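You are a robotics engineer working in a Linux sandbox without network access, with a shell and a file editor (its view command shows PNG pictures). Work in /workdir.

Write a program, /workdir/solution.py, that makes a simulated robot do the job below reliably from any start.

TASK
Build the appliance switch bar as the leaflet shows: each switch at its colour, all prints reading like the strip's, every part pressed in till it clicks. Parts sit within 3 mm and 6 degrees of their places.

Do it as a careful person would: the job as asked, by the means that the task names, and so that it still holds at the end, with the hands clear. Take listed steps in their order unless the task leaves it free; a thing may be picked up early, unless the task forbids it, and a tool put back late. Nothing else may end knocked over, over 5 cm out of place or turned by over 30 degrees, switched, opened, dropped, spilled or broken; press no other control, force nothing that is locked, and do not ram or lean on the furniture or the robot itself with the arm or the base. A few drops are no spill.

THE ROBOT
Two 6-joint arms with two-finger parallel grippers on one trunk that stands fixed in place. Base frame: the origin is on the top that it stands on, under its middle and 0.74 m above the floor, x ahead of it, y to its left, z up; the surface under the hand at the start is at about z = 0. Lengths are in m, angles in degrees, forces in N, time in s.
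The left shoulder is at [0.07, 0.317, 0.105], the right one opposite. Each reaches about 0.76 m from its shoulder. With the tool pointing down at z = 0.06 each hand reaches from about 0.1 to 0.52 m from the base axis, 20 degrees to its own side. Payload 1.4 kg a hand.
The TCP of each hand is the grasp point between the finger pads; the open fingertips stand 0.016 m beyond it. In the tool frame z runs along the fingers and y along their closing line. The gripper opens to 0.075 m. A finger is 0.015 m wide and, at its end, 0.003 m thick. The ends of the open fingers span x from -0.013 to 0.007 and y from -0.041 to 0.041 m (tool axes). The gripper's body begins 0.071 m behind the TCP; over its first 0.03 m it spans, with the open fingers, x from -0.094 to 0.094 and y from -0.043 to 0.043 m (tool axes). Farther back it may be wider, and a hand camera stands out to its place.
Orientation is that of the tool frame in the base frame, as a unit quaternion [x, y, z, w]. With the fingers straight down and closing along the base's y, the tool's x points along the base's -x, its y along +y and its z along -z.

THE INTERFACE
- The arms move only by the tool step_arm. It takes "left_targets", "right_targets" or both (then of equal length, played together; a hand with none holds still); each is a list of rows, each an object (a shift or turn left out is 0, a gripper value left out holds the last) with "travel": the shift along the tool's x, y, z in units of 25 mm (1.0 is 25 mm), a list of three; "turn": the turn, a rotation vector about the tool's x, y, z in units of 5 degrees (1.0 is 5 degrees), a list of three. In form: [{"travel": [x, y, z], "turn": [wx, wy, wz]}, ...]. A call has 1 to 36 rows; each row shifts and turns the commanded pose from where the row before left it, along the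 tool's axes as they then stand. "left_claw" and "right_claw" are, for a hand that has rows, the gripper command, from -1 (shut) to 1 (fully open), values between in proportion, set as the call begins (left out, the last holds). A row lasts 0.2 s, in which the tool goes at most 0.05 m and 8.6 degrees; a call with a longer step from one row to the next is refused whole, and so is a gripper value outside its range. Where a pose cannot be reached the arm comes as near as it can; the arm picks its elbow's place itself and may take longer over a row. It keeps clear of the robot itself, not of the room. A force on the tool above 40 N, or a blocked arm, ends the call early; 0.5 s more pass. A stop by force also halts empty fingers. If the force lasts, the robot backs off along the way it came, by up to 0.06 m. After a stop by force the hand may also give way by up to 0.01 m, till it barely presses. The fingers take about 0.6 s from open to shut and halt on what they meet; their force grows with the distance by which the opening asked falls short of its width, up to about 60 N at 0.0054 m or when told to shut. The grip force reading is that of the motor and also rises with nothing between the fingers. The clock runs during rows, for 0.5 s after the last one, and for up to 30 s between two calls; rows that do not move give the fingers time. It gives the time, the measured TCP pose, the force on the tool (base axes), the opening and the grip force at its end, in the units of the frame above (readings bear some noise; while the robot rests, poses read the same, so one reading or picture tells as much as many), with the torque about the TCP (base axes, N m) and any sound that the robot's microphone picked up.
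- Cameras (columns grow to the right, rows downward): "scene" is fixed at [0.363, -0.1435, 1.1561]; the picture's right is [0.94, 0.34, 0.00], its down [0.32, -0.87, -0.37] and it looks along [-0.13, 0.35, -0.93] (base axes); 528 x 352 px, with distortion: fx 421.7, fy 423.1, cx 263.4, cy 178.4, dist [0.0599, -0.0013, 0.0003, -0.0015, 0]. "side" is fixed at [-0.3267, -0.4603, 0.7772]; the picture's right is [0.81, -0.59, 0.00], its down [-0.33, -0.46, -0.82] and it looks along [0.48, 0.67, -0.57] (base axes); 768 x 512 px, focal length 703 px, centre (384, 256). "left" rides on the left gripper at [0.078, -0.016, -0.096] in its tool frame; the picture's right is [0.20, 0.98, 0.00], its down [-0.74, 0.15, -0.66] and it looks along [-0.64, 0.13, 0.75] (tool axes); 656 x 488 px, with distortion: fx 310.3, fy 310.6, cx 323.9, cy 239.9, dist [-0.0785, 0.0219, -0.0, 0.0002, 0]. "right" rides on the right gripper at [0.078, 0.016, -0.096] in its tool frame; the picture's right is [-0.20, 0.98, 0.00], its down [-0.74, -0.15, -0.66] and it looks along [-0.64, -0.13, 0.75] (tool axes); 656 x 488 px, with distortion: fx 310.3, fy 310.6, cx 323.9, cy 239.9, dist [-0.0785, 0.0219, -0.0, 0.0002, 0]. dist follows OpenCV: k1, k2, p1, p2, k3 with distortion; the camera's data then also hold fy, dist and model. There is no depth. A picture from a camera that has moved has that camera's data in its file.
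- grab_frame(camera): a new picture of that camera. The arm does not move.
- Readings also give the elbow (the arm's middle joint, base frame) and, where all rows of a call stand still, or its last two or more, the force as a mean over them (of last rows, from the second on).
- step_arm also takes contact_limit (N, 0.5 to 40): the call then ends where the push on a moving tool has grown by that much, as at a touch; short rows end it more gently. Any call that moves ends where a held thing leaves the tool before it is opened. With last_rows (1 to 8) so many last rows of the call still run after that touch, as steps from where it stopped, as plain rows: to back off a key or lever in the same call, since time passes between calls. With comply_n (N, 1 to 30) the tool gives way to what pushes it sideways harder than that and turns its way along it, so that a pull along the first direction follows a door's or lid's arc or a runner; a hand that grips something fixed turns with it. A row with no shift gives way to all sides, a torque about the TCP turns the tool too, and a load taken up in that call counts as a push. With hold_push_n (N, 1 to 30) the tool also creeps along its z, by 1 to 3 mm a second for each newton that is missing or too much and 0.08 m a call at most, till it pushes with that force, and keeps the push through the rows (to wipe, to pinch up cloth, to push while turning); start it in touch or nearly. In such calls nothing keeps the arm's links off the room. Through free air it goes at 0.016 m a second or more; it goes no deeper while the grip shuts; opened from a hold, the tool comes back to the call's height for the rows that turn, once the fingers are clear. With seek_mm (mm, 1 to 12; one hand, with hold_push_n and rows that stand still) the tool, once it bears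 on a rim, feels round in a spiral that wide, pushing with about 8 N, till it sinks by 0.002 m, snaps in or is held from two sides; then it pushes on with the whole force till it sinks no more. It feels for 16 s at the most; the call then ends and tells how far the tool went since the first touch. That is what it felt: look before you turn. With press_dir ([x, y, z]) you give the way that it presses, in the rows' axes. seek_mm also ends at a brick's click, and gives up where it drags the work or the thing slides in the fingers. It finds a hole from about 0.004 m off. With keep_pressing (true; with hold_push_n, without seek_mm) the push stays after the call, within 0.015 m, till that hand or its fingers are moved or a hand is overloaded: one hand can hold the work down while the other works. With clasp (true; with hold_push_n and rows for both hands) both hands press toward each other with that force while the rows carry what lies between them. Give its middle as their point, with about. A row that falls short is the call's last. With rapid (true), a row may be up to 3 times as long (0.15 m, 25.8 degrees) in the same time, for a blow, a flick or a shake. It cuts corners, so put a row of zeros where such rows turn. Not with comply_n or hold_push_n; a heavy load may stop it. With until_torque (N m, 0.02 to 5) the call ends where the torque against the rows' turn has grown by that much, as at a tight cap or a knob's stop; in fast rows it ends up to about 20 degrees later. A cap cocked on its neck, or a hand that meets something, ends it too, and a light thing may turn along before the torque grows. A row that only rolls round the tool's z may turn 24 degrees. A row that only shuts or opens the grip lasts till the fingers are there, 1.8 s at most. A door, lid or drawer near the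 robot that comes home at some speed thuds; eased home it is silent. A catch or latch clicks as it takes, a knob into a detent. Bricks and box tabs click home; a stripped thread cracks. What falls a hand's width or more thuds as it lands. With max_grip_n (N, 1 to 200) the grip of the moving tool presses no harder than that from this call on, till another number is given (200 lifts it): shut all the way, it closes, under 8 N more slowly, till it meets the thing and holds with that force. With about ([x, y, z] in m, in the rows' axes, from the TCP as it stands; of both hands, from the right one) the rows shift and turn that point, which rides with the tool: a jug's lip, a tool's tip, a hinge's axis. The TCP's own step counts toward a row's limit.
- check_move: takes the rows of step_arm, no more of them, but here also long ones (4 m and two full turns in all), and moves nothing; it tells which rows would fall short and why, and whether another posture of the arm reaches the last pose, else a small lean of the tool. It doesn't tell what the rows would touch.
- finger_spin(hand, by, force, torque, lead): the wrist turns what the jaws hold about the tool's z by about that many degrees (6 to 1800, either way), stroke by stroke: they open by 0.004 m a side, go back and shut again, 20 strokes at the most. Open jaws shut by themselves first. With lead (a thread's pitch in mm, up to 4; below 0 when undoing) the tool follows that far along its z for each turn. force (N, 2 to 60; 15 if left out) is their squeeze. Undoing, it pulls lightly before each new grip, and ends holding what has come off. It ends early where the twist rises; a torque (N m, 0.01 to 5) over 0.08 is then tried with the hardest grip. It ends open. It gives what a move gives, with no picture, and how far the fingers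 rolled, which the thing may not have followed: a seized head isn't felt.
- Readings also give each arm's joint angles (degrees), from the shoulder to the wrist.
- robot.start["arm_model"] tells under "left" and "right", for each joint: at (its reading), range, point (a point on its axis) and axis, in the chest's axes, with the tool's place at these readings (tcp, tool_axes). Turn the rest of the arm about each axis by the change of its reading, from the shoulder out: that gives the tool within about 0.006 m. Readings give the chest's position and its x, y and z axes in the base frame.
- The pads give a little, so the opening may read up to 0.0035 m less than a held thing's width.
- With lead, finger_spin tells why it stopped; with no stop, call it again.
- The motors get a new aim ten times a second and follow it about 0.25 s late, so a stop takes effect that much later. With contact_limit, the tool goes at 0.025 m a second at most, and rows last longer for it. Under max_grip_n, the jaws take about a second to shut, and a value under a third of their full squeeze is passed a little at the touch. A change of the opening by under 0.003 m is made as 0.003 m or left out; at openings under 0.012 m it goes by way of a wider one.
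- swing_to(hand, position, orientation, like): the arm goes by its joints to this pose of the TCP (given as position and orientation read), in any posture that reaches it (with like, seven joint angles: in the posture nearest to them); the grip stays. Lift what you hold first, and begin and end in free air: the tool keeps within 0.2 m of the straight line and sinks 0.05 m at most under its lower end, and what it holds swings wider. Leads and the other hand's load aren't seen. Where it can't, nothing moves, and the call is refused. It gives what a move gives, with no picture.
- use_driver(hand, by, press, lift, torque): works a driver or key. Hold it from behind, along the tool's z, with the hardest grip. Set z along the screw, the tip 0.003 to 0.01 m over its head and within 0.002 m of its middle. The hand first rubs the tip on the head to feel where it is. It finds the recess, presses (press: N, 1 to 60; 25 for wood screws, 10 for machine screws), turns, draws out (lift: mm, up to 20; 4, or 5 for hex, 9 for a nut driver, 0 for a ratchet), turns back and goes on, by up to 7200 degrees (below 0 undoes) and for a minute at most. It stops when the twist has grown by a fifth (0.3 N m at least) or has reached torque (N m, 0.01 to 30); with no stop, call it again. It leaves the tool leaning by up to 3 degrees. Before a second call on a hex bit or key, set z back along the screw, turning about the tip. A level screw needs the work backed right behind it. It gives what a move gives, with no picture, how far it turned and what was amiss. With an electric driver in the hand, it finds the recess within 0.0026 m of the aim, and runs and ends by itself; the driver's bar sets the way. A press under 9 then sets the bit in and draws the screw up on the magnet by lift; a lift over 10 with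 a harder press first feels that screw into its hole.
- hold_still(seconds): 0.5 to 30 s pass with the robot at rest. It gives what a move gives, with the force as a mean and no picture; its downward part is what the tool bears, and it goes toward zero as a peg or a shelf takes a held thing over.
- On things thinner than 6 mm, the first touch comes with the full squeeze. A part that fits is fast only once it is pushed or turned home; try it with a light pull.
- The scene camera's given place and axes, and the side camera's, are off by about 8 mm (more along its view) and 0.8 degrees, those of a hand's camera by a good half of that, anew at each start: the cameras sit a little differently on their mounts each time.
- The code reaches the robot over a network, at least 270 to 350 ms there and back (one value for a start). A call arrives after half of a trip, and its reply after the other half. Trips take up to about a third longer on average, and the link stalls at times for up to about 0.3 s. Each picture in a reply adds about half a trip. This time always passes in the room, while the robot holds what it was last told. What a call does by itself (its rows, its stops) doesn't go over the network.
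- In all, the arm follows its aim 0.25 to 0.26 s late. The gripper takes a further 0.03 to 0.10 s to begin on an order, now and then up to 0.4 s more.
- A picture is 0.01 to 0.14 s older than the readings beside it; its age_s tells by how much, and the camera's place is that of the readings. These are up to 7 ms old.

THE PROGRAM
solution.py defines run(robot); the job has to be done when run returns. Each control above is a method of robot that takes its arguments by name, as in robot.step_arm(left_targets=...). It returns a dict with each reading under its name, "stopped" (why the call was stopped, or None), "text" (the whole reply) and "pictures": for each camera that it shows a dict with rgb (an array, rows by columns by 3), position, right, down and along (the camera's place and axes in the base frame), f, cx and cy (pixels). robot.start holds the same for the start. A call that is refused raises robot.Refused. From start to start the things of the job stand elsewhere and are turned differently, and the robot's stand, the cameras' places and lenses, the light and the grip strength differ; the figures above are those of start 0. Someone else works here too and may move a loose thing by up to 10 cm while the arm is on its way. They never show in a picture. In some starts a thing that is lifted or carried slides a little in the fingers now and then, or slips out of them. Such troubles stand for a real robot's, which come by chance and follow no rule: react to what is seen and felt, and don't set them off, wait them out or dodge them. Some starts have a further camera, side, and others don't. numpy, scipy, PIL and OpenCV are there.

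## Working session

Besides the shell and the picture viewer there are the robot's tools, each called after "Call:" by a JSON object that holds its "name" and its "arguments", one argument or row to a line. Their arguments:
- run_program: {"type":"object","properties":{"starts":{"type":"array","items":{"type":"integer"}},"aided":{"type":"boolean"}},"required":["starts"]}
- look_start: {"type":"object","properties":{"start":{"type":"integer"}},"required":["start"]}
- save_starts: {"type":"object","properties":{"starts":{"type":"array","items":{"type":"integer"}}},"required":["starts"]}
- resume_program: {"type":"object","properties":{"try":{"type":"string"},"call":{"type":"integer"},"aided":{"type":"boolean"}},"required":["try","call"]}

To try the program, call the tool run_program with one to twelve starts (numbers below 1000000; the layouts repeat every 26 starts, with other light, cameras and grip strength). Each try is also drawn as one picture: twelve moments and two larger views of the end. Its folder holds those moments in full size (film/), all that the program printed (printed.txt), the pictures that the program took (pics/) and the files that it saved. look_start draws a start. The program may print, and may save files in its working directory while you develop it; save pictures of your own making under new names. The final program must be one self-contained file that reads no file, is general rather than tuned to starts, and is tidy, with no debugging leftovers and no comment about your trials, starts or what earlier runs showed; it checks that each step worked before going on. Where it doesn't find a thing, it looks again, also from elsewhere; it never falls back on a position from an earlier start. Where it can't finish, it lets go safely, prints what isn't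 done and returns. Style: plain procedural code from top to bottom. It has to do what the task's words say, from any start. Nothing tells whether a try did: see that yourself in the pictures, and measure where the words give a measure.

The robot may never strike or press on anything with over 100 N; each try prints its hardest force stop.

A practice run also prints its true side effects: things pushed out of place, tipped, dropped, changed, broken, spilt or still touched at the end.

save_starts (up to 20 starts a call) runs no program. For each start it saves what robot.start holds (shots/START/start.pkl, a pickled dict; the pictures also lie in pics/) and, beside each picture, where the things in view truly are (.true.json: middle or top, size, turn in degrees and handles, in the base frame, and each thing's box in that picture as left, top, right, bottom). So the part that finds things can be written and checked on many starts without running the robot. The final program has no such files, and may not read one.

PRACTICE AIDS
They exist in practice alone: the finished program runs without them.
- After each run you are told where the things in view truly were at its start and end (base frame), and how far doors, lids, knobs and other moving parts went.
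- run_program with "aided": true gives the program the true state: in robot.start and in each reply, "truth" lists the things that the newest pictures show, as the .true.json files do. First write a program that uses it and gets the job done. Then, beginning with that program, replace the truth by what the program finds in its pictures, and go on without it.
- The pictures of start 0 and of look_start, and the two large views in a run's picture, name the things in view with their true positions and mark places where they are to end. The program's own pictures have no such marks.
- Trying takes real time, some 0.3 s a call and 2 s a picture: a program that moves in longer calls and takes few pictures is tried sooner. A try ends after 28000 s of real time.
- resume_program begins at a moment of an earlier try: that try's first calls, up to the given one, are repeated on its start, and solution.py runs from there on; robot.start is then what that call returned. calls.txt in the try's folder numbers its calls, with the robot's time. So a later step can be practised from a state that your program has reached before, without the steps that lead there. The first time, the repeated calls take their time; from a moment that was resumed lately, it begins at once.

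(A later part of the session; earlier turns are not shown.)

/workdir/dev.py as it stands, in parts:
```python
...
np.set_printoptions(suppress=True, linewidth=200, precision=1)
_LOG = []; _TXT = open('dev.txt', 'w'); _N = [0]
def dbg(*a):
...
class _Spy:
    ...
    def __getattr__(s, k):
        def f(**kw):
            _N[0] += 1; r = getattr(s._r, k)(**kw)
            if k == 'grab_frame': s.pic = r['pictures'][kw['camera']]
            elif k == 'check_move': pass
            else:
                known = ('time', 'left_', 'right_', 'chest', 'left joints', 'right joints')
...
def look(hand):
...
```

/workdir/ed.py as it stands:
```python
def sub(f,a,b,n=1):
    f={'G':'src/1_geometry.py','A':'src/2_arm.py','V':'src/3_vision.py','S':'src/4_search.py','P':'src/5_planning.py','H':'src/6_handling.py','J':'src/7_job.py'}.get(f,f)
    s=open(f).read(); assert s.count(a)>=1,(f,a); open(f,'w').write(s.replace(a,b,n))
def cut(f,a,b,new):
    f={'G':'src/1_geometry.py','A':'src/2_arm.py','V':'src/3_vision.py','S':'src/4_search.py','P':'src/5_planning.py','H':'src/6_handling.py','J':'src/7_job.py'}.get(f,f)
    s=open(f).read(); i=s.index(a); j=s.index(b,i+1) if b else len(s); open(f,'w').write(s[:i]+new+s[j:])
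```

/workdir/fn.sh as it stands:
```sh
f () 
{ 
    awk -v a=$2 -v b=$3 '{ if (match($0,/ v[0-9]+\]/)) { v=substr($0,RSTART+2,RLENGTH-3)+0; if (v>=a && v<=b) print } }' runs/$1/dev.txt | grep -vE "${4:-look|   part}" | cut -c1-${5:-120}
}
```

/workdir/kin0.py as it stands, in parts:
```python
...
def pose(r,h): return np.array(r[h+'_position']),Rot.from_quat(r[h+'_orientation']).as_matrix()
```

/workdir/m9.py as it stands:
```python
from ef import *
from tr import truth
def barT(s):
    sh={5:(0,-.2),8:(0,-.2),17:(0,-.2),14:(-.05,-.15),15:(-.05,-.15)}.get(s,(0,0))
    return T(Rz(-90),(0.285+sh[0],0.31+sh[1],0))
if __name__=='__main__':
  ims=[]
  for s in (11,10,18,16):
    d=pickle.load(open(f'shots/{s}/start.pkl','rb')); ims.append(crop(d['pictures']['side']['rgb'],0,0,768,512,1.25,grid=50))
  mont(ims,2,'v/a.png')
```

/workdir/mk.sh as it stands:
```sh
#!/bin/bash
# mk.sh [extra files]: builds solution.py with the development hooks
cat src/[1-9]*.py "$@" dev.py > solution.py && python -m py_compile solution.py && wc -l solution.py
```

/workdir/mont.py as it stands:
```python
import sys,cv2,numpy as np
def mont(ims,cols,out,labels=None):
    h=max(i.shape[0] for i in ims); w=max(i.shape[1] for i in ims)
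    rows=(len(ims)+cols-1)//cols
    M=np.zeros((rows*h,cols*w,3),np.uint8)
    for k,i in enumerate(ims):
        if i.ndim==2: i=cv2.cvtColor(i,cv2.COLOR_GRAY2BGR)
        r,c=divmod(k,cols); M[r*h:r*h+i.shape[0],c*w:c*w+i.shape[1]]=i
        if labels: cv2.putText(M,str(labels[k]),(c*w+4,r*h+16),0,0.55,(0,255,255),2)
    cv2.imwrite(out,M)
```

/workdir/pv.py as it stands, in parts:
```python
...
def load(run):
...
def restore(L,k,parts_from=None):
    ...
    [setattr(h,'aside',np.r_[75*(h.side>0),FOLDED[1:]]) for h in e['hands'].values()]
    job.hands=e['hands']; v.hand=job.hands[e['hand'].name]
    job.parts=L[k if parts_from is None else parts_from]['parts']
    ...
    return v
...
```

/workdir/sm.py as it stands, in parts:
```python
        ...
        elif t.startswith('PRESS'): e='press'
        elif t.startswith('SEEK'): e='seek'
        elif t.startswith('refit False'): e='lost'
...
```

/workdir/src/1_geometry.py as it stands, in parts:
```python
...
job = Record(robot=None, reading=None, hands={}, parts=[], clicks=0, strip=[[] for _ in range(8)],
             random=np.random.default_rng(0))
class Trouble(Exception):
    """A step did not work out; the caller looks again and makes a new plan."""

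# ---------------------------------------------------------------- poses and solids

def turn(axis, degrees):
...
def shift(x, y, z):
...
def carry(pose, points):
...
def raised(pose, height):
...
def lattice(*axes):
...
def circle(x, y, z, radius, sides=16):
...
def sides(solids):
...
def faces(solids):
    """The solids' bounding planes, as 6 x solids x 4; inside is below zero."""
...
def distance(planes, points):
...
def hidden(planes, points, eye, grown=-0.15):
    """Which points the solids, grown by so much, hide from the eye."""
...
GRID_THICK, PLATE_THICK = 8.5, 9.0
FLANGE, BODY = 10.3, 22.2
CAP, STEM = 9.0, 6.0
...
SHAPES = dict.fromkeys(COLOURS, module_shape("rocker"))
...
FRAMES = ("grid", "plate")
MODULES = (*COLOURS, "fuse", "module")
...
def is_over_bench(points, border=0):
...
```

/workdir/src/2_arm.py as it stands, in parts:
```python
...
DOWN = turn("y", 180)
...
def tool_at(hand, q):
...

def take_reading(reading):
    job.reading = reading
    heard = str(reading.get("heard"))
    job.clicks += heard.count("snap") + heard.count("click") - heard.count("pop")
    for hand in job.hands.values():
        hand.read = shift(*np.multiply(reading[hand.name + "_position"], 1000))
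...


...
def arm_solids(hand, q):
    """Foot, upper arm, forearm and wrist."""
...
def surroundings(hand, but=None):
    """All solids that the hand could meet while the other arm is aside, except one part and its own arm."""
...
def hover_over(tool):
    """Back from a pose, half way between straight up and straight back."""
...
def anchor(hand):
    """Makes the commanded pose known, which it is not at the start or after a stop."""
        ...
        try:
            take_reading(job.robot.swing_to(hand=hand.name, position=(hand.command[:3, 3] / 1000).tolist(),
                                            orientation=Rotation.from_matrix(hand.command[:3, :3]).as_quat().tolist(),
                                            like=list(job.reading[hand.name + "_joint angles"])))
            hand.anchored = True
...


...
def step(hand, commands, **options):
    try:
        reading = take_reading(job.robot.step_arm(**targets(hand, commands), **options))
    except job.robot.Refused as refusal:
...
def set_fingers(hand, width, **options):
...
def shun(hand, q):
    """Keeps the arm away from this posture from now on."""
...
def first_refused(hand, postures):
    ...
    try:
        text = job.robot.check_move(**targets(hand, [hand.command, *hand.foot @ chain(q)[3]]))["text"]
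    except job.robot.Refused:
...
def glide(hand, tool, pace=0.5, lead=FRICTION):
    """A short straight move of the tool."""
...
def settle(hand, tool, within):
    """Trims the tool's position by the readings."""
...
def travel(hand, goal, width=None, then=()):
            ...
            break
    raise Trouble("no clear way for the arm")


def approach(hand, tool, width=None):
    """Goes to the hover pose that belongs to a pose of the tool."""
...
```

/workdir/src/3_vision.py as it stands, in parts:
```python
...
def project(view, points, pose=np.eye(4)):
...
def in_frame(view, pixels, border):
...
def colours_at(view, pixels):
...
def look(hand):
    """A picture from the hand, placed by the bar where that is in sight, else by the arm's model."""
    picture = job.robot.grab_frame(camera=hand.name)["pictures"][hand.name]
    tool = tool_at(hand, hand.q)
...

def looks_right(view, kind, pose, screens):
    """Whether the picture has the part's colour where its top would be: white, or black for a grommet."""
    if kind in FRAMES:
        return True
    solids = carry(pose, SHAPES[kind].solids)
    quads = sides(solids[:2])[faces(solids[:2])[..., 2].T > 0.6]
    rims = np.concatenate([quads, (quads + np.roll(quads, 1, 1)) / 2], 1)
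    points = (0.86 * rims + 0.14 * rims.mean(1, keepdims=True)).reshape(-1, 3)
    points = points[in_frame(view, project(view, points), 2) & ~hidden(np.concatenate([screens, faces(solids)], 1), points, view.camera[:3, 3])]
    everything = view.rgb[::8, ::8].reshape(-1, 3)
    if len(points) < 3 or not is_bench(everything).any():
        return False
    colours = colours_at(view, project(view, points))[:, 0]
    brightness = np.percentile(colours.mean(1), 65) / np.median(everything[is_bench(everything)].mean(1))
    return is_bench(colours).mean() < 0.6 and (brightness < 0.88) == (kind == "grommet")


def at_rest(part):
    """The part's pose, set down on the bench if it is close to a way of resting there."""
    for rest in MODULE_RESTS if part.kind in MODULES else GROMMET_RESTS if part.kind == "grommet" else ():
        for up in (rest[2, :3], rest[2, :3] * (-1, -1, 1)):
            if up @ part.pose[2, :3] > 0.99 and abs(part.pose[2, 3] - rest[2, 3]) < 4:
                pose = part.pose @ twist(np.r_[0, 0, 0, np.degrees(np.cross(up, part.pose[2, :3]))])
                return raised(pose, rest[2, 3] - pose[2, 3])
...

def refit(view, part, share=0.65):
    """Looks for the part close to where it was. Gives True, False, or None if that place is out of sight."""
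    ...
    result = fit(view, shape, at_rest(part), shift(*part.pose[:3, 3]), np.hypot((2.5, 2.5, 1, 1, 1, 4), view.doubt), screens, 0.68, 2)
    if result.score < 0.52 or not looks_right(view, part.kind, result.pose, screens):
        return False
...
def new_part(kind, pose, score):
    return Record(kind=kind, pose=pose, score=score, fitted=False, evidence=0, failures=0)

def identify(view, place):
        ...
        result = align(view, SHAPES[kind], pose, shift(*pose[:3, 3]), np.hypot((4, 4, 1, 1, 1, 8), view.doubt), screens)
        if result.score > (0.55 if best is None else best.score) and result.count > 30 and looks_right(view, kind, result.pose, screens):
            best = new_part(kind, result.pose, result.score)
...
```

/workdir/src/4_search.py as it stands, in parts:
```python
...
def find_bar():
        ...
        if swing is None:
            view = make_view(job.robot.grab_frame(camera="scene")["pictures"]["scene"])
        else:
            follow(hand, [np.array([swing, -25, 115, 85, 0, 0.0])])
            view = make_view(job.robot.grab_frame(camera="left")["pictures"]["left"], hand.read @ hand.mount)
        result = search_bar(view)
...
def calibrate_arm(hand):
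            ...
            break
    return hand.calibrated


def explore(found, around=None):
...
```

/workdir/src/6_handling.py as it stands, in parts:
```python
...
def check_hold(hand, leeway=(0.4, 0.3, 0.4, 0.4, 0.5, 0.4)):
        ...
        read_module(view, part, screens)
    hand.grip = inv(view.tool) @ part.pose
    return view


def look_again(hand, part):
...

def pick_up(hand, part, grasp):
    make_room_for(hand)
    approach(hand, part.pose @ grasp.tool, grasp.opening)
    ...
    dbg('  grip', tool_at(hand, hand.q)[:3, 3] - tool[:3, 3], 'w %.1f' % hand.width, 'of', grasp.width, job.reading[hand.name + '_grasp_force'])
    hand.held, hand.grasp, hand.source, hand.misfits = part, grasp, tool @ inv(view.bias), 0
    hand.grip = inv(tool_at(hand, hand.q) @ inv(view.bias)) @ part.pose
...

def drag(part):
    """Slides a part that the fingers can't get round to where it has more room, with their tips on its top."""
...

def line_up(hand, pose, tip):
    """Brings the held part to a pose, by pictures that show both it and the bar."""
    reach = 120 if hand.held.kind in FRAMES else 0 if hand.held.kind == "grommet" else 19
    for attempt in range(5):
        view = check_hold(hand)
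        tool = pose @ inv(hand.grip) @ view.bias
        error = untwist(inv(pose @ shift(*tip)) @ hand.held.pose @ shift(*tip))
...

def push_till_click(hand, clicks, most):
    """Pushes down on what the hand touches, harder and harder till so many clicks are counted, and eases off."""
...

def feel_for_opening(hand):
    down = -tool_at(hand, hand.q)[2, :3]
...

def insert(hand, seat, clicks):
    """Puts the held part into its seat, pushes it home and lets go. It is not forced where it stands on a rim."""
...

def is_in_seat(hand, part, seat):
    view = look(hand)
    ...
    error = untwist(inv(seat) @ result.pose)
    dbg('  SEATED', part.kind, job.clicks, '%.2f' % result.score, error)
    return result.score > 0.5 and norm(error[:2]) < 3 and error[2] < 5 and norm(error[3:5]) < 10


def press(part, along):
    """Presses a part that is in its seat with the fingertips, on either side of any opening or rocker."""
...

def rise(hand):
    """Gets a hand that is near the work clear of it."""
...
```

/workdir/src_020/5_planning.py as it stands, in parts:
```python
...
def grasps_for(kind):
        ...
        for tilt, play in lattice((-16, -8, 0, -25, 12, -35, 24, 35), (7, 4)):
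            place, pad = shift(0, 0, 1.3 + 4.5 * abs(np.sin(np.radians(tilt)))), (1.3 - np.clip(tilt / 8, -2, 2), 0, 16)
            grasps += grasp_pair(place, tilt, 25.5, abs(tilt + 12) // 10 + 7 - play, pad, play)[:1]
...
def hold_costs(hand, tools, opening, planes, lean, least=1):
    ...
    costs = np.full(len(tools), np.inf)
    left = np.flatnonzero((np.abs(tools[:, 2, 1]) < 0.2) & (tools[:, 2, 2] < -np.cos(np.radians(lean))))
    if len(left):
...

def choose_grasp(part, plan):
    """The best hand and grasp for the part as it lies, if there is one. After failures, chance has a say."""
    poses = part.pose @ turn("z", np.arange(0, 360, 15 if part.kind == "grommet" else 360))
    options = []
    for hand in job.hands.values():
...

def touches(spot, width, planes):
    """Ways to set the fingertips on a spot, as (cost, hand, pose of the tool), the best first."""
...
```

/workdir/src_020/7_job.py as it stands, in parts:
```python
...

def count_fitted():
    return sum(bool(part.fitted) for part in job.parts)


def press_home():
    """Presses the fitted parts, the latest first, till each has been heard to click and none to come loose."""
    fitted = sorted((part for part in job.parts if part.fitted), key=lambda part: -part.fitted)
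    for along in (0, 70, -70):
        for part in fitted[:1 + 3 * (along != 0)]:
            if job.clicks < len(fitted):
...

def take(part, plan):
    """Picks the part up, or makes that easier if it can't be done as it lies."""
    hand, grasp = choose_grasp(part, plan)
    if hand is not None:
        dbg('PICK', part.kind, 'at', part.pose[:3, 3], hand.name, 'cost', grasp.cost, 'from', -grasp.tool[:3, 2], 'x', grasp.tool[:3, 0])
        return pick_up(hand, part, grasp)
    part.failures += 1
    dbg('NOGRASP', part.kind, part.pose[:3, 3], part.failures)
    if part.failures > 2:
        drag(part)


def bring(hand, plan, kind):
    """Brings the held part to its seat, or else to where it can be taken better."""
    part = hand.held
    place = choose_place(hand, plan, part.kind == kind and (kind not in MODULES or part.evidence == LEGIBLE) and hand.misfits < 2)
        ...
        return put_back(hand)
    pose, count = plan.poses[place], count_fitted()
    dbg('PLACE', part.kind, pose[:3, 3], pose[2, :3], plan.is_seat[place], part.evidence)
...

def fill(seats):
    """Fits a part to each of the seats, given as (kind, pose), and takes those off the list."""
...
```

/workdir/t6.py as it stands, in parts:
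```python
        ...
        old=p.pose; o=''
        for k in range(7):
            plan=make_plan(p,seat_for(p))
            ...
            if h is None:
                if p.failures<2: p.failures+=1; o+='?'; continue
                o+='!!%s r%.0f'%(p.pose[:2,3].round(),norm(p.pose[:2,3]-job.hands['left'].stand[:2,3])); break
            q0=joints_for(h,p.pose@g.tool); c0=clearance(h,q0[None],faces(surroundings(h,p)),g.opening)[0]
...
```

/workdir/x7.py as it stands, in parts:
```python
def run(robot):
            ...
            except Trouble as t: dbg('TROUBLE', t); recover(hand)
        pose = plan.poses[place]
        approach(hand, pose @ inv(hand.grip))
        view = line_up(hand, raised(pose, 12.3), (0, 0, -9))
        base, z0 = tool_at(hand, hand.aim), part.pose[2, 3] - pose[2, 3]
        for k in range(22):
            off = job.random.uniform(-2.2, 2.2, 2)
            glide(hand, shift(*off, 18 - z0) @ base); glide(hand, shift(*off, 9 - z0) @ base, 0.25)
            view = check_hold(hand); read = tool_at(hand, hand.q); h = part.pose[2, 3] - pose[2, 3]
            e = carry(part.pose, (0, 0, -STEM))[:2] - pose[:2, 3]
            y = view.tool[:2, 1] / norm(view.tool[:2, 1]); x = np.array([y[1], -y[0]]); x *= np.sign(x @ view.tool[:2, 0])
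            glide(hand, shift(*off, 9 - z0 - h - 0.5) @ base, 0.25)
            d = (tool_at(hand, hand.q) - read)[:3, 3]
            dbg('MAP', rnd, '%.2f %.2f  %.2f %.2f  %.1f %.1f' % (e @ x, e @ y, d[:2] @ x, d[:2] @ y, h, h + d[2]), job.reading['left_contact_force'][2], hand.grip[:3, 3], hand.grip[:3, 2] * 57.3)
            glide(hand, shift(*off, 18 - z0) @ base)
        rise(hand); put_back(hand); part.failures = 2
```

```bash
cd /workdir; cat > _e.py <<'EOF'
from ed import *
sub('A','''            break
    raise Trouble("no clear way for the arm")''','''            break
    if len(tries) > 1:
        shun(hand, goal)
    raise Trouble("no clear way for the arm")''')
sub('A','''def take_reading(reading):
    job.reading = reading
    heard = str(reading.get("heard"))
    job.clicks += heard.count("snap") + heard.count("click") - heard.count("pop")
''','''def ask(control, **arguments):
    """Calls the robot, and counts the parts that are heard to click home or to pop out."""
    reply = getattr(job.robot, control)(**arguments)
    heard = str(reply.get("heard"))
    job.clicks += heard.count("snap") + heard.count("click") - heard.count("pop")
    return reply


def take_picture(camera):
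    return ask("grab_frame", camera=camera)["pictures"][camera]


def take_reading(reading):
    job.reading = reading
''')
sub('A','''take_reading(job.robot.swing_to(hand=hand.name, position=(hand.command[:3, 3] / 1000).tolist(),
                                            orientation=Rotation.from_matrix(hand.command[:3, :3]).as_quat().tolist(),
                                            like=''','''take_reading(ask("swing_to", hand=hand.name, position=(hand.command[:3, 3] / 1000).tolist(),
                             orientation=Rotation.from_matrix(hand.command[:3, :3]).as_quat().tolist(),
                             like=''')
sub('A','job.robot.step_arm(','ask("step_arm", '); sub('A','job.robot.check_move(','ask("check_move", ')
sub('V','job.robot.grab_frame(camera=hand.name)["pictures"][hand.name]','take_picture(hand.name)')
sub('S','job.robot.grab_frame(camera="scene")["pictures"]["scene"]','take_picture("scene")')
sub('S','job.robot.grab_frame(camera="left")["pictures"]["left"]','take_picture("left")')
sub('S','robot.grab_frame(camera=hand.name)["pictures"][hand.name]','take_picture(hand.name)')
# search
sub('S','''            break
    return hand.calibrated
''','''            break
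    hand.usable = hand.calibrated
    return hand.calibrated


def call_on(hand):
    """Readies an arm for work."""
    make_room_for(hand)
    if not hand.calibrated and not calibrate_arm(hand):
        raise Trouble("the %s arm can't see the bar" % hand.name)
''')
# vision
cut('V','def looks_right','def at_rest','''def looks_right(view, kind, pose, screens):
    """Whether the picture has the part's colour where it would be: white on a module's top, black all over a grommet."""
    if kind in FRAMES:
        return True
    if kind == "grommet":
        points = carry(pose, circle(0, 0, CAP / 2, 9))
    else:
        solids = carry(pose, SHAPES[kind].solids)
        quads = sides(solids[:2])[faces(solids[:2])[..., 2].T > 0.6]
        rims = np.concatenate([quads, (quads + np.roll(quads, 1, 1)) / 2], 1)
        points = (0.86 * rims + 0.14 * rims.mean(1, keepdims=True)).reshape(-1, 3)
        screens = np.concatenate([screens, faces(solids)], 1)
    points = points[in_frame(view, project(view, points), 2) & ~hidden(screens, points, view.camera[:3, 3])]
    everything = view.rgb[::8, ::8].reshape(-1, 3)
    if len(points) < 3 or not is_bench(everything).any():
        return False
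    colours = colours_at(view, project(view, points))[:, 0]
    brightness = np.percentile(colours.mean(1), 65) / np.median(everything[is_bench(everything)].mean(1))
    job.dbg = brightness, is_bench(colours).mean()
    return brightness < 0.8 if kind == "grommet" else brightness > 0.88 and is_bench(colours).mean() < 0.6


''')
sub('V','evidence=0, failures=0)','evidence=0, failures=0, misses=0)')
# planning
sub('P','shift(0, 0, 1.3 + 4.5 *','shift(0, 0, 2.6 + 4.5 *')
sub('P','''    left = np.flatnonzero((np.abs(''','''    left = np.flatnonzero(hand.usable & (np.abs(''')
sub('P','''    poses = part.pose @ turn("z", np.arange(0, 360, 15 if part.kind == "grommet" else 360))
    options = []''','''    poses, options = like_poses(part), []''')
sub('P','def choose_grasp','''def like_poses(part):
    """The poses that can't be told from the part's own."""
    return part.pose @ turn("z", np.arange(0, 360, 15 if part.kind == "grommet" else 360))


def choose_grasp''')
cut('P','def touches',None,'''def touches(spot, width, but=None, lean=20):
    """Ways to set the fingertips on a spot, as (cost, hand, pose of the tool), the best first."""
    angle, tilt = lattice(np.arange(0, 360, 180 if width else 15), np.arange(-lean, lean + 1, 10)).T
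    tools = spot @ turn("z", angle) @ turn("y", tilt) @ DOWN @ shift(-1.3, 0, -16)
    ways = [(cost, hand, tool) for hand in job.hands.values()
            for cost, tool in zip(hold_costs(hand, tools, width, faces(surroundings(hand, but)), 56) + np.abs(tilt) / 5, tools)]
    return sorted((way for way in ways if np.isfinite(way[0])), key=lambda way: way[0])


def choose_shove(part):
    """A hand, a pose of its shut fingers behind the part and a move that pushes that to where it is easier to take."""
    skin = carry(part.pose, SHAPES[part.kind].skin)
    middle = (skin.min(0) + skin.max(0)) / 2
    planes = {name: faces(surroundings(hand, part)) for name, hand in job.hands.items()}
    left = job.hands["left"]
    near = faces([*surroundings(left, part), *arm_solids(left, left.q)[:5]])
    headings = turn("z", np.arange(0, 360, 20) + job.random.uniform(0, 20))[:, :3, 0]
    room = np.array([[distance(near, skin + heading * far).min() for far in (0, 9, 22, 45)] for heading in headings])
    free = (room.min(1) > np.minimum(room[:, 0] - 1, 4)) & is_over_bench(middle + 45 * headings, 45)
    ends = (shift(*45 * headings.T)[:, None] @ like_poses(part)).reshape(-1, 4, 4)
    costs = np.min([hold_costs(hand, ends @ grasp.tool, grasp.opening, planes[hand.name], 56) + grasp.cost
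                    for hand in job.hands.values() for grasp in grasps_for(part.kind)], 0).reshape(len(headings), -1).min(1)
    for heading in headings[free][np.argsort((np.minimum(costs, 40) - np.minimum(room[:, -1], 90) / 3)[free])]:
        for gap in (8, 14, 22):
            spot = middle + (((skin - middle) @ heading).min() - gap) * heading
            move = (gap + 42) * heading
            for _, hand, tool in touches(shift(*spot[:2], skin[:, 2].min() + 6), 0, lean=40)[:12]:
                if np.isfinite(hold_costs(hand, shift(*np.outer(move, (0.5, 1))) @ tool, 0, planes[hand.name], 56)).all():
                    return hand, tool, move
    raise Trouble("the part can't be got at")
''')
# handling
sub('H','''    hand.grip = inv(view.tool) @ part.pose
    return view
''','''    hand.grip = inv(view.tool) @ part.pose
    hand.grip[1, 3] *= part.kind != "grommet"
    return view
''')
sub('H','''def pick_up(hand, part, grasp):
    make_room_for(hand)''','''def pick_up(hand, part, grasp):
    call_on(hand)''')
sub('H','hand.source, hand.misfits = part, grasp, tool @ inv(view.bias), 0','hand.source, hand.misfits, part.misses = part, grasp, tool @ inv(view.bias), 0, 0')
cut('H','def drag','# -------','''def shove(part):
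    """Slides a part that the fingers can't get round along the bench, and looks where it has got to."""
    hand, tool, move = choose_shove(part)
    dbg('SHOVE', part.kind, part.pose[:3, 3], hand.name, move)
    call_on(hand)
    approach(hand, tool, 0)
    before, view = part.pose, look_again(hand, part)
    if view is not None:
        tool = shift(*(part.pose - before)[:2, 3], 0) @ tool @ view.bias
        glide(hand, tool)
        if settle(hand, tool, 1.5) > 4:
            raise Trouble("the fingers did not get behind the part")
        part.pose, part.misses = shift(*move * 40 / norm(move)) @ part.pose, 0
        glide(hand, shift(*move) @ tool, 0.2)
        glide(hand, shift(*0.9 * move) @ hover_over(tool))
        set_fingers(hand, 75)
        look_again(hand, part)


''')
sub('H','''    reach = 120 if hand.held.kind in FRAMES else 0 if hand.held.kind == "grommet" else 19
    for attempt in range(5):
        view = check_hold(hand)
''','''    reach = 120 if hand.held.kind in FRAMES else 0 if hand.held.kind == "grommet" else 19
    for attempt in range(5):
        view = look(hand) if hand.held.kind == "grommet" else check_hold(hand)
''')
cut('H','def push_till_click','def feel_for','''def push_till_click(hand, most):
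    """Pushes down on what the hand touches, harder and harder till one more part has clicked, and eases off."""
    anchor(hand)
    start = tool_at(hand, hand.aim)
    for depth in range(5, 55, 5):
        if has_clicked() or job.reading[hand.name + "_contact_force"][2] > most:
            break
        glide(hand, raised(start, -depth))
        dbg('   push', depth, 'f %.1f' % job.reading[hand.name + "_contact_force"][2], 'moved', tool_at(hand, hand.q)[:3, 3] - start[:3, 3])
    glide(hand, start, 0.15, lead=0)


''')
sub('H','def line_up','''def count_fitted():
    return sum(part.fitted for part in job.parts)


def has_clicked():
    return job.clicks > count_fitted()


def line_up''')
cut('H','def insert','def is_in_seat','''def lower(hand, seat, depth, feel):
    """Lowers the lined-up part into its seat. Where it stands on a rim it is not forced but lifted again."""
    start, read = tool_at(hand, hand.aim), tool_at(hand, hand.q)
    level = read[2, 3] - (hand.held.pose[2, 3] - seat[2, 3])
    for height in (depth - 10, -1) if depth > 15 else (-1,):
        glide(hand, raised(start, level + height - read[2, 3]), 0.25)
        blocked = level + height + (3 if hand.held.kind == "grommet" else 3.8)
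        dbg('   enter', height, 'reached %.1f' % (tool_at(hand, hand.q)[2, 3] - level), (tool_at(hand, hand.q) - read)[:2, 3], job.reading[hand.name + '_contact_force'])
        if feel and tool_at(hand, hand.q)[2, 3] > blocked:
            feel_for_opening(hand)
            dbg('   SEEK reached %.1f' % (tool_at(hand, hand.q)[2, 3] - level), (tool_at(hand, hand.q) - read)[:2, 3], job.reading[hand.name + '_contact_force'])
            start = raised(tool_at(hand, hand.q), start[2, 3] - tool_at(hand, hand.q)[2, 3])
        if tool_at(hand, hand.q)[2, 3] > blocked and not has_clicked():
            dbg('   BLOCKED')
            glide(hand, start, 0.25)
            return False
    return True


def insert(hand, seat):
    """Puts the held part into its seat, pushes it and lets go."""
    part = hand.held
    depth = {"grommet": STEM + 2, "grid": 7, "plate": 13}.get(part.kind, BODY)
    approach(hand, seat @ inv(hand.grip))
    if part.kind == "grommet":
        check_hold(hand, (1, 0.5, 1, 1, 3, 1))
    hand.misfits += 1
    for attempt in range(3):
        aside = job.random.normal(0, 0.8 if part.kind == "grommet" else 0.3, 2) * (attempt > 0)
        line_up(hand, shift(*aside, depth + 3) @ seat, (0, 0, -depth * (part.kind not in FRAMES)))
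        if lower(hand, seat, depth, part.kind in FRAMES or part.kind in MODULES and attempt == 2):
            push_till_click(hand, 19)
            dbg('  FITTED', part.kind, job.clicks, 'of', count_fitted() + 1)
            return let_go(hand, hand.grasp.width + 5)
    raise Trouble("the part did not go in")


''')
sub('H','''    dbg('  SEATED', part.kind, job.clicks, '%.2f' % result.score, error)
    return result.score > 0.5 and''','''    dbg('  SEATED', part.kind, job.clicks, '%.2f' % result.score, error)
    return result.score > (0.3 if part.kind == "grommet" else 0.5) and''')
cut('H','def press(','def rise','''def press(part, seat, along):
    """Presses a part that is in its seat with the fingertips, on either side of any opening or rocker."""
    top, width = {"grommet": (CAP, 0), "grid": (GRID_THICK, 41), "plate": (PLATE_THICK, 46)}.get(part.kind, (FLANGE, 30.5))
    for _, hand, tool in touches(seat @ shift(along, 0, top + 1.5), width, part)[:1]:
        dbg('PRESS', part.kind, along)
        call_on(hand)
        approach(hand, tool, width)
        tool = tool @ look(hand).bias
        glide(hand, raised(tool, 4))
        settle(hand, raised(tool, 4), 1)
        glide(hand, raised(tool, -1))
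        push_till_click(hand, 25)
        rise(hand)


''')
# job
cut('J','def count_fitted','def bring','''def take(part, plan):
    """Picks the part up or, where that keeps failing, moves it to where it is easier."""
    hand, grasp = choose_grasp(part, plan)
    part.misses += 1
    if part.misses > (1 if hand is None else 4) and part.kind not in FRAMES and (hand is None or part.misses % 2):
        shove(part)
    elif hand is None:
        dbg('NOGRASP', part.kind, part.pose[:3, 3], part.failures)
        part.failures += 1
    else:
        dbg('PICK', part.kind, 'at', part.pose[:3, 3], hand.name, 'cost', grasp.cost, 'from', -grasp.tool[:3, 2], 'x', grasp.tool[:3, 0])
        pick_up(hand, part, grasp)


''')
cut('J','    pose, count = plan.poses[place]','def fill','''    pose = plan.poses[place]
    dbg('PLACE', part.kind, pose[:3, 3], pose[2, :3], plan.is_seat[place], part.evidence)
    if not plan.is_seat[place]:
        return set_down(hand, pose)
    insert(hand, pose)
    if not has_clicked() and is_in_seat(hand, part, pose):
        for along in (0, 70, -70) if part.kind in FRAMES else (0, 0):
            if not has_clicked():
                press(part, pose, along)
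    if not has_clicked():
        raise Trouble("the part did not click")
    part.pose, part.fitted = pose, True
    job.clicks = count_fitted()


''')
EOF
python _e.py; cat > _e.py <<'EOF'
from ed import *
sub('dev.py','''            if k == 'grab_frame': s.pic = r['pictures'][kw['camera']]
            elif k == 'check_move': pass
''','''            if k in ('grab_frame', 'check_move') and (k not in _SEEN or r.get('heard')): _SEEN.add(k); dbg('  KEYS', k, r.get('heard'), list(r))
            if k == 'grab_frame': s.pic = r['pictures'][kw['camera']]
            elif k == 'check_move': pass
''')
sub('dev.py','_LOG = [];','_SEEN = set(); _LOG = [];')
sub('pv.py',"    job.hands=e['hands'];","    [setattr(h,'usable',True) for h in e['hands'].values()]\n    job.hands=e['hands'];")
sub('sm.py',"        elif t.startswith('SEEK')","        elif t.startswith('SHOVE'): e='shove'\n        elif t.startswith('BLOCKED'): e='b'\n        elif t.startswith('SEEK')")
sub('sm.py',"'!nlpP'","'!nlpPs'")
EOF
python _e.py; cat > t38.py <<'EOF'
exec(open("pv.py").read().split("if __name__")[0])
sh=SHAPES['grommet']; R=[]
for d in sorted(glob.glob('runs/020_*')):
    L=pickle.load(open(d+'/views.pkl','rb'))
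    for k in range(min(len(L)-1,25)):
        v=restore(L,k)
        for p in job.parts:
            if p.kind!='grommet' or p.fitted or p is v.hand.held or not in_plain_sight(v,p.pose[None,:3,3])[0]: continue
            sc=screens_for(v,p); pose=shift(*p.pose[:2,3],6.4)
            if len(visible_edges(v,sh,pose,sc)[0])<50: continue
            r=fit(v,sh,pose,pose,np.hypot((2.5,2.5,1,1,1,4),v.doubt),sc,0.68,1)
            job.dbg=(9,9); ok=looks_right(v,'grommet',r.pose,sc); R.append((r.score,*job.dbg))
            if not ok or r.score<0.55: print(d,k,R[-1])
print(len(R)); print(np.percentile(R,(0,2,10,50,90,98,100),0))
EOF
export OMP_NUM_THREADS=1; python t38.py
```

```text
runs/020_start20 20 (np.float64(0.0), np.float32(1.3079653), np.float64(1.0))
runs/020_start20 21 (np.float64(0.3333333333333333), np.float32(0.36160225), np.float64(0.0))
runs/020_start20 23 (np.float64(0.32098765432098764), np.float32(0.32853225), np.float64(0.0))
runs/020_start24 12 (np.float64(0.5061728395061729), np.float32(0.46993518), np.float64(0.0))
62
[[0.   0.32 0.  ]
 [0.32 0.33 0.  ]
 [0.59 0.4  0.  ]
 [0.73 0.5  0.  ]
 [0.8  0.55 0.  ]
 [0.88 0.68 0.  ]
 [0.89 1.31 1.  ]]
```

```bash
cd /workdir; cat > _e.py <<'EOF'
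from ed import *
sub('V','    job.dbg = brightness, is_bench(colours).mean()\n','')
sub('V','if result.score < 0.52 or not','if result.score < least_score(part.kind) or not')
sub('V','def refit(','''def least_score(kind):
    """The share of its edges that a part must show; a black one shows few."""
    return 0.44 if kind == "grommet" else 0.53


def refit(''')
sub('V','if result.score > (0.55 if best is None else best.score) and','if result.score > (least_score(kind) if best is None else best.score) and')
sub('t6.py',"""                o+='!!%s r""","""                try:
                    h,t,m=choose_shove(p); p.pose=shift(*m*40/norm(m))@p.pose; p.failures=0; o+='S%s%s'%(h.name[0],m[:2].round()); continue
                except Trouble: pass
                o+='!!%s r""")
sub('t6.py','for k in range(7):','for k in range(12):')
sub('t6.py','p.failures<2','p.failures<1')
EOF
python _e.py; export OMP_NUM_THREADS=1; (time python t6.py 0 13 > o1.txt) 2>&1 | grep real & python t6.py 13 26 > o2.txt; wait; cat o1.txt o2.txt
```

```text
real	4m12.490s
0 gri:l pla:l gro:l gro:l red:lll blu:ll gre:l(1.9)ll yel:lll fus:ll fus:lll fus:ll fus:ll
1 gri:l pla:l gro:l gro:l red:ll blu:lll gre:lll yel:ll fus:L(1.3)ll fus:ll fus:ll fus:ll
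2 gri:l pla:l gro:l gro:l red:Lll blu:lll gre:lll yel:ll fus:ll fus:lll fus:ll fus:ll
3 gri:l pla:l gro:l gro:l red:lll blu:lll gre:lll yel:ll fus:ll fus:lll fus:rl fus:ll
4 gri:l pla:l gro:l gro:l red:lll blu:lll gre:L(1.5)l yel:lll fus:lll fus:Lll fus:ll fus:lll
5 gri:l pla:l gro:l gro:r red:Lrl blu:lll gre:lll yel:lll fus:l(1.5)l fus:lll fus:Rll fus:lrl
6 gri:l pla:l gro:l gro:l red:lll blu:ll gre:ll yel:ll fus:lll fus:lll fus:rl fus:ll
7 gri:l pla:l gro:l gro:l red:lll blu:ll gre:ll yel:lll fus:ll fus:lll fus:Lll fus:lll
8 gri:l pla:l gro:r gro:l red:lll blu:lll gre:lll yel:ll fus:lll fus:lll fus:rll fus:lll
9 gri:l pla:l gro:l gro:l red:ll blu:lll gre:ll yel:ll fus:Ll fus:ll fus:L(2.3)ll fus:ll
10 gri:l pla:l gro:l gro:l red:rl blu:ll gre:lll yel:ll fus:ll fus:lll fus:rll fus:lll
11 gri:l pla:l gro:l gro:l red:ll blu:lll gre:Lll yel:lll fus:Lll fus:ll fus:rl fus:lll
12 gri:l pla:l gro:l gro:l red:ll blu:ll gre:lll yel:lll fus:lll fus:ll fus:lll fus:lll
13 gri:l pla:l gro:l gro:l red:Ll blu:ll gre:lll yel:ll fus:ll fus:ll fus:rl fus:lrl
14 gri:l pla:l gro:l gro:l red:ll blu:ll gre:?Sl[-55.  -9.]l(1.5)ll yel:lll fus:ll fus:Lll fus:lll fus:lll
15 gri:l pla:l gro:r gro:l red:lll blu:lll gre:lll yel:lll fus:lrl fus:lll fus:lll fus:lll
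16 gri:l pla:l gro:l gro:l red:ll blu:ll gre:ll yel:ll fus:ll fus:lll fus:ll fus:lll
17 gri:l pla:l gro:r gro:l red:rll blu:L(2.3)ll gre:lll yel:lll fus:lll fus:ll fus:Lll fus:lll
18 gri:l pla:l gro:l gro:l red:ll blu:ll gre:lll yel:lll fus:lll fus:lll fus:l(2.5)l fus:lll
19 gri:l pla:l gro:l gro:l red:lll blu:L(2.3)ll gre:ll yel:ll fus:lll fus:ll fus:lll fus:lll
20 gri:l pla:l gro:l(1.9) gro:l red:ll blu:Ll gre:lll yel:lll fus:ll fus:lll fus:rl fus:lll
21 gri:l pla:l gro:l gro:l red:Lll blu:lll gre:lll yel:lll fus:lll fus:lll fus:ll fus:ll
22 gri:l pla:l gro:l gro:l red:rl blu:ll gre:ll yel:ll fus:ll fus:L(1.9)l fus:lll fus:?Sl[35. 36.]lll
23 gri:l pla:l gro:l gro:l red:ll blu:lll gre:Rl yel:ll fus:lll fus:L(2.3)ll fus:rl fus:ll
24 gri:l pla:l gro:l gro:l red:ll blu:?Sl[50. -6.]?Sl[49.  9.]lll gre:l(1.5)l yel:lll fus:ll fus:lll fus:ll fus:lll
25 gri:l pla:l gro:l gro:l red:lll blu:ll gre:ll yel:Lll fus:ll fus:lll fus:lll fus:lll
```

```bash
cd /workdir; ./mk.sh; python -m pyflakes solution.py 2>&1 | head
```

```text
1748 solution.py
python3.13: No module named pyflakes
```

Call:
{"name": "run_program", "arguments": {
  "starts": [40,50,31,49]
}}

```text
start 40: the program ran to its end; ended at 1728 s after 857 calls; force stops 0; side effects: none; picture: runs/028_start40/film.png
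truly, at the start (base frame, m): cable grommet middle [0.027, 0.094, 0.008], turned -73.0 degrees; cable grommet middle [0.139, -0.019, 0.008], turned -61.0 degrees; grid frame middle [0.37, 0.315, 0.017], turned -90.0 degrees; red oven switch module middle [0.281, -0.135, 0.012], turned 142.0 degrees; blue fridge switch module middle [0.223, 0.477, 0.012], turned 146.0 degrees; green washer switch module middle [0.157, 0.303, 0.012], turned -46.0 degrees; yellow hood switch module middle [0.291, 0.547, 0.012], turned -3.0 degrees; fuse module middle [0.098, 0.488, 0.012], turned -155.0 degrees; fuse module middle [0.278, 0.341, 0.012], turned -172.0 degrees; fuse module middle [0.317, 0.089, 0.012], turned -18.0 degrees; fuse module middle [0.035, 0.565, 0.012], turned 130.0 degrees; clip-on face plate middle [0.37, 0.005, 0.017], turned -90.0 degrees; blue tap valve middle [0.365, -0.33, 0.035], turned -90.0 degrees; red tap valve middle [0.365, -0.4, 0.035], turned -90.0 degrees; spout bush middle [0.28, -0.325, 0.011], turned -90.0 degrees; leaflet middle [0.534, 0.425, 0.133], turned -90.0 degrees
truly, at the end (base frame, m): cable grommet middle [0.235, 0.22, 0.024], turned -15.0 degrees; cable grommet middle [0.235, 0.1, 0.024], turned 13.0 degrees; grid frame middle [0.235, 0.16, 0.053], turned -90.0 degrees; red oven switch module middle [0.235, 0.251, 0.053], turned -90.0 degrees; blue fridge switch module middle [0.235, 0.199, 0.053], turned -90.0 degrees; green washer switch module middle [0.235, 0.147, 0.053], turned -90.0 degrees; yellow hood switch module middle [0.235, 0.095, 0.053], turned -90.0 degrees; fuse module middle [0.235, 0.225, 0.052], turned -91.0 degrees; fuse module middle [0.235, 0.173, 0.052], turned -90.0 degrees; fuse module middle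 [0.235, 0.069, 0.052], turned -91.0 degrees; fuse module middle [0.235, 0.121, 0.052], turned -90.0 degrees; clip-on face plate middle [0.235, 0.16, 0.062], turned -90.0 degrees; spout bush middle [0.28, -0.325, 0.011], turned -90.0 degrees; valve shroud middle [0.205, -0.275, 0.017], turned -90.0 degrees; blue tap valve middle [0.365, -0.33, 0.035], turned -90.0 degrees; blue index button middle [0.195, -0.35, 0.008], turned -90.0 degrees

start 50: the program ran to its end; ended at 1275 s after 302 calls; force stops 0; side effects: none; picture: runs/028_start50/film.png
truly, at the start (base frame, m): cable grommet middle [0.298, 0.06, 0.008], turned -101.0 degrees; cable grommet middle [0.186, 0.153, 0.008], turned -163.0 degrees; grid frame middle [0.42, 0.465, 0.017], turned -90.0 degrees; red oven switch module middle [0.146, 0.052, 0.012], turned 70.0 degrees; blue fridge switch module middle [0.149, 0.295, 0.012], turned 1.0 degrees; green washer switch module middle [0.362, 0.427, 0.012], turned -165.0 degrees; yellow hood switch module middle [0.295, 0.541, 0.012], turned -76.0 degrees; fuse module middle [0.057, 0.494, 0.012], turned -155.0 degrees; fuse module middle [0.133, 0.407, 0.012], turned -166.0 degrees; fuse module middle [0.126, -0.081, 0.012], turned 10.0 degrees; fuse module middle [0.315, 0.648, 0.012], turned 19.0 degrees; clip-on face plate middle [0.42, 0.155, 0.017], turned -90.0 degrees; red tap valve middle [0.415, -0.25, 0.035], turned -90.0 degrees; cross handle middle [0.33, -0.265, 0.007], turned -100.0 degrees; blue tap valve middle [0.415, -0.18, 0.035], turned -90.0 degrees; spout bush middle [0.33, -0.175, 0.011], turned -90.0 degrees
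truly, at the end (base frame, m): cable grommet middle [0.285, 0.37, 0.024], turned -56.0 degrees; cable grommet middle [0.285, 0.25, 0.024], turned -104.0 degrees; grid frame middle [0.285, 0.31, 0.053], turned -90.0 degrees; red oven switch module middle [0.146, 0.052, 0.012], turned 70.0 degrees; blue fridge switch module middle [0.149, 0.295, 0.012], turned 1.0 degrees; green washer switch module middle [0.285, 0.297, 0.053], turned -90.0 degrees; yellow hood switch module middle [0.295, 0.541, 0.012], turned -76.0 degrees; fuse module middle [0.057, 0.494, 0.012], turned -155.0 degrees; fuse module middle [0.133, 0.407, 0.012], turned -166.0 degrees; fuse module middle [0.126, -0.081, 0.012], turned 10.0 degrees; fuse module middle [0.315, 0.648, 0.012], turned 19.0 degrees; clip-on face plate middle [0.42, 0.155, 0.017], turned -90.0 degrees; pillar base ring middle [0.245, -0.275, 0.004], turned -90.0 degrees; cross handle middle [0.33, -0.265, 0.007], turned -100.0 degrees; spout bush middle [0.33, -0.175, 0.011], turned -90.0 degrees; red tap valve middle [0.415, -0.25, 0.035], turned -90.0 degrees
Not done, as no red could be fitted: switches, fuses, face plate.

start 31: the program ran to its end; ended at 1597 s after 858 calls; force stops 0; side effects: none; picture: runs/028_start31/film.png
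truly, at the start (base frame, m): cable grommet middle [0.147, 0.09, 0.008], turned -5.0 degrees; cable grommet middle [0.09, -0.164, 0.008], turned -85.0 degrees; grid frame middle [0.42, 0.265, 0.017], turned -90.0 degrees; red oven switch module middle [0.103, 0.022, 0.012], turned -117.0 degrees; green washer switch module middle [0.126, 0.206, 0.012], turned 88.0 degrees; yellow hood switch module middle [0.262, 0.336, 0.012], turned -68.0 degrees; fuse module middle [0.359, 0.142, 0.012], turned -170.0 degrees; fuse module middle [0.333, 0.39, 0.012], turned 63.0 degrees; fuse module middle [0.426, -0.288, 0.012], turned 74.0 degrees; fuse module middle [0.21, 0.193, 0.012], turned -10.0 degrees; clip-on face plate middle [0.42, -0.045, 0.017], turned -90.0 degrees; blue tap valve middle [0.415, -0.38, 0.035], turned -90.0 degrees; spout bush middle [0.33, -0.375, 0.011], turned -90.0 degrees; valve shroud middle [0.255, -0.325, 0.017], turned -90.0 degrees; red tap valve middle [0.415, -0.45, 0.035], turned -90.0 degrees; leaflet middle [0.592, 0.378, 0.133], turned -89.0 degrees
truly, at the end (base frame, m): cable grommet middle [0.285, 0.17, 0.024], turned -153.0 degrees; cable grommet middle [0.285, 0.05, 0.024], turned -131.0 degrees; grid frame middle [0.285, 0.11, 0.053], turned -90.0 degrees; red oven switch module middle [0.285, 0.201, 0.053], turned -90.0 degrees; blue fridge switch module middle [0.285, 0.149, 0.053], turned -90.0 degrees; green washer switch module middle [0.285, 0.097, 0.053], turned -90.0 degrees; yellow hood switch module middle [0.285, 0.045, 0.053], turned -90.0 degrees; fuse module middle [0.285, 0.071, 0.052], turned -90.0 degrees; fuse module middle [0.285, 0.175, 0.052], turned -90.0 degrees; fuse module middle [0.285,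 0.019, 0.052], turned -90.0 degrees; fuse module middle [0.285, 0.123, 0.052], turned -90.0 degrees; clip-on face plate middle [0.285, 0.11, 0.062], turned -90.0 degrees; valve shroud middle [0.255, -0.325, 0.017], turned -90.0 degrees; spout bush middle [0.33, -0.375, 0.011], turned -90.0 degrees; blue index button middle [0.245, -0.4, 0.008], turned -90.0 degrees; blue tap valve middle [0.415, -0.38, 0.035], turned -90.0 degrees

start 49: the program ran to its end; ended at 1310 s after 705 calls; force stops 0; side effects: none; picture: runs/028_start49/film.png
truly, at the start (base frame, m): cable grommet middle [0.13, 0.156, 0.008], turned 106.0 degrees; cable grommet middle [0.208, 0.163, 0.008], turned -177.0 degrees; grid frame middle [0.42, 0.465, 0.017], turned -90.0 degrees; red oven switch module middle [0.2, 0.039, 0.012], turned 72.0 degrees; blue fridge switch module middle [0.156, 0.263, 0.012], turned 30.0 degrees; green washer switch module middle [0.198, 0.353, 0.012], turned -84.0 degrees; yellow hood switch module middle [0.358, 0.693, 0.012], turned -165.0 degrees; fuse module middle [0.311, 0.548, 0.012], turned -12.0 degrees; fuse module middle [0.211, 0.453, 0.012], turned -83.0 degrees; fuse module middle [0.286, 0.071, 0.012], turned -97.0 degrees; fuse module middle [0.139, 0.576, 0.012], turned -169.0 degrees; clip-on face plate middle [0.421, 0.156, 0.017], turned -90.0 degrees; red tap valve middle [0.415, -0.25, 0.035], turned -90.0 degrees; cross handle middle [0.33, -0.265, 0.007], turned -100.0 degrees; blue tap valve middle [0.415, -0.18, 0.035], turned -90.0 degrees; spout bush middle [0.33, -0.175, 0.011], turned -90.0 degrees
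truly, at the end (base frame, m): cable grommet middle [0.285, 0.37, 0.024], turned 136.0 degrees; cable grommet middle [0.285, 0.25, 0.024], turned -177.0 degrees; grid frame middle [0.285, 0.31, 0.053], turned -90.0 degrees; red oven switch module middle [0.285, 0.401, 0.053], turned -90.0 degrees; blue fridge switch module middle [0.285, 0.349, 0.053], turned -90.0 degrees; green washer switch module middle [0.285, 0.297, 0.053], turned -90.0 degrees; yellow hood switch module middle [0.285, 0.245, 0.053], turned -90.0 degrees; fuse module middle [0.285, 0.375, 0.052], turned -90.0 degrees; fuse module middle [0.285, 0.323, 0.052], turned -90.0 degrees; fuse module middle [0.285, 0.219, 0.052], turned -90.0 degrees; fuse module middle [0.285, 0.271, 0.052], turned -89.0 degrees; clip-on face plate middle [0.285, 0.31, 0.062], turned -90.0 degrees; pillar base ring middle [0.245, -0.275, 0.004], turned -90.0 degrees; cross handle middle [0.33, -0.265, 0.007], turned -100.0 degrees; spout bush middle [0.33, -0.175, 0.011], turned -90.0 degrees; red tap valve middle [0.415, -0.25, 0.035], turned -90.0 degrees
```

```bash
cd /workdir; python sm.py 028; grep KEYS runs/028_start40/dev.txt | cut -c1-250; grep -h KEYS runs/028*/dev.txt | wc -l; . ./fn.sh; grep -nE "SHOVE|TROUBLE|NOGRASP|REFUSED" runs/028_start50/dev.txt | head -30 | cut -c1-150
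```

```text
028_start31 .b !did not go in@21 b !did not go in@30 .b GRO .b !did not go in@50 b !did not go in@57 .b !did not go in@70 GRO .GRI ..GRE ..RED ....YEL? press@107 ..BLU .!no clear way for arm@115 ....FUS ..FUS ..lost@145 ...FUS .lost@155 ...FUS? press@180 .!arm did not arrive@181 .seek@185 PLA  real time 779 cpu 90 
028_start40 .b !did not go in@32 b GRO .b !did not go in@48 b !did not go in@55 .GRO .GRI ..BLU nograsp@73 shove@73 lost@75 ..YEL .!no clear way for arm@83 ...GRE .....RED .!fingers did not get ro@106 ..!fingers did not get ro@110 ..FUS? press@119 ..FUS? press@131 ..FUS? press@141 .!fingers did not get ro@143 shove@143 .!fingers did not get ro@146 .!fingers did not get ro@147 .!fingers did not get ro@148 .!fingers did not get ro@149 !can't be got at@149 .!fingers did not get ro@150 shove@150 ...FUS? press@165 .PLA  real time 907 cpu 216 
028_start49 .GRO .GRO .GRI ..!no clear way for arm@39 ..GRE ...BLU .....RED ....YEL .FUS? press@91 ....FUS? press@109 ..FUS ...FUS? press@131 .PLA  real time 606 cpu 71 
028_start50 .GRO .GRO .GRI nograsp@41 ...GRE !can't be got atx76@51  real time 1176 cpu 803 
[5 10s v-1]   KEYS grab_frame None ['stopped', 'text', 'taken', 'pictures']
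[6 10s v-1]   KEYS check_move None ['stopped', 'text', 'every row is in reach', 'pictures']
8
107:[168 298s v41] NOGRASP blue [  13.2 -140.6   11.5] 0
151:[223 410s v51] TROUBLE the part can't be got at
152:[224 415s v51] TROUBLE the part can't be got at
153:[225 424s v51] TROUBLE the part can't be got at
154:[226 435s v51] TROUBLE the part can't be got at
155:[227 446s v51] TROUBLE the part can't be got at
156:[228 457s v51] TROUBLE the part can't be got at
157:[229 467s v51] TROUBLE the part can't be got at
158:[230 478s v51] TROUBLE the part can't be got at
159:[231 488s v51] TROUBLE the part can't be got at
160:[232 499s v51] TROUBLE the part can't be got at
161:[233 510s v51] TROUBLE the part can't be got at
162:[234 520s v51] TROUBLE the part can't be got at
163:[235 531s v51] TROUBLE the part can't be got at
164:[236 542s v51] TROUBLE the part can't be got at
165:[237 553s v51] TROUBLE the part can't be got at
166:[238 564s v51] TROUBLE the part can't be got at
167:[239 575s v51] TROUBLE the part can't be got at
168:[240 586s v51] TROUBLE the part can't be got at
169:[241 597s v51] TROUBLE the part can't be got at
170:[242 609s v51] TROUBLE the part can't be got at
171:[243 621s v51] TROUBLE the part can't be got at
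172:[244 633s v51] TROUBLE the part can't be got at
173:[245 645s v51] TROUBLE the part can't be got at
174:[246 656s v51] TROUBLE the part can't be got at
175:[247 668s v51] TROUBLE the part can't be got at
176:[248 680s v51] TROUBLE the part can't be got at
177:[249 693s v51] TROUBLE the part can't be got at
178:[250 705s v51] TROUBLE the part can't be got at
179:[251 716s v51] TROUBLE the part can't be got at
```

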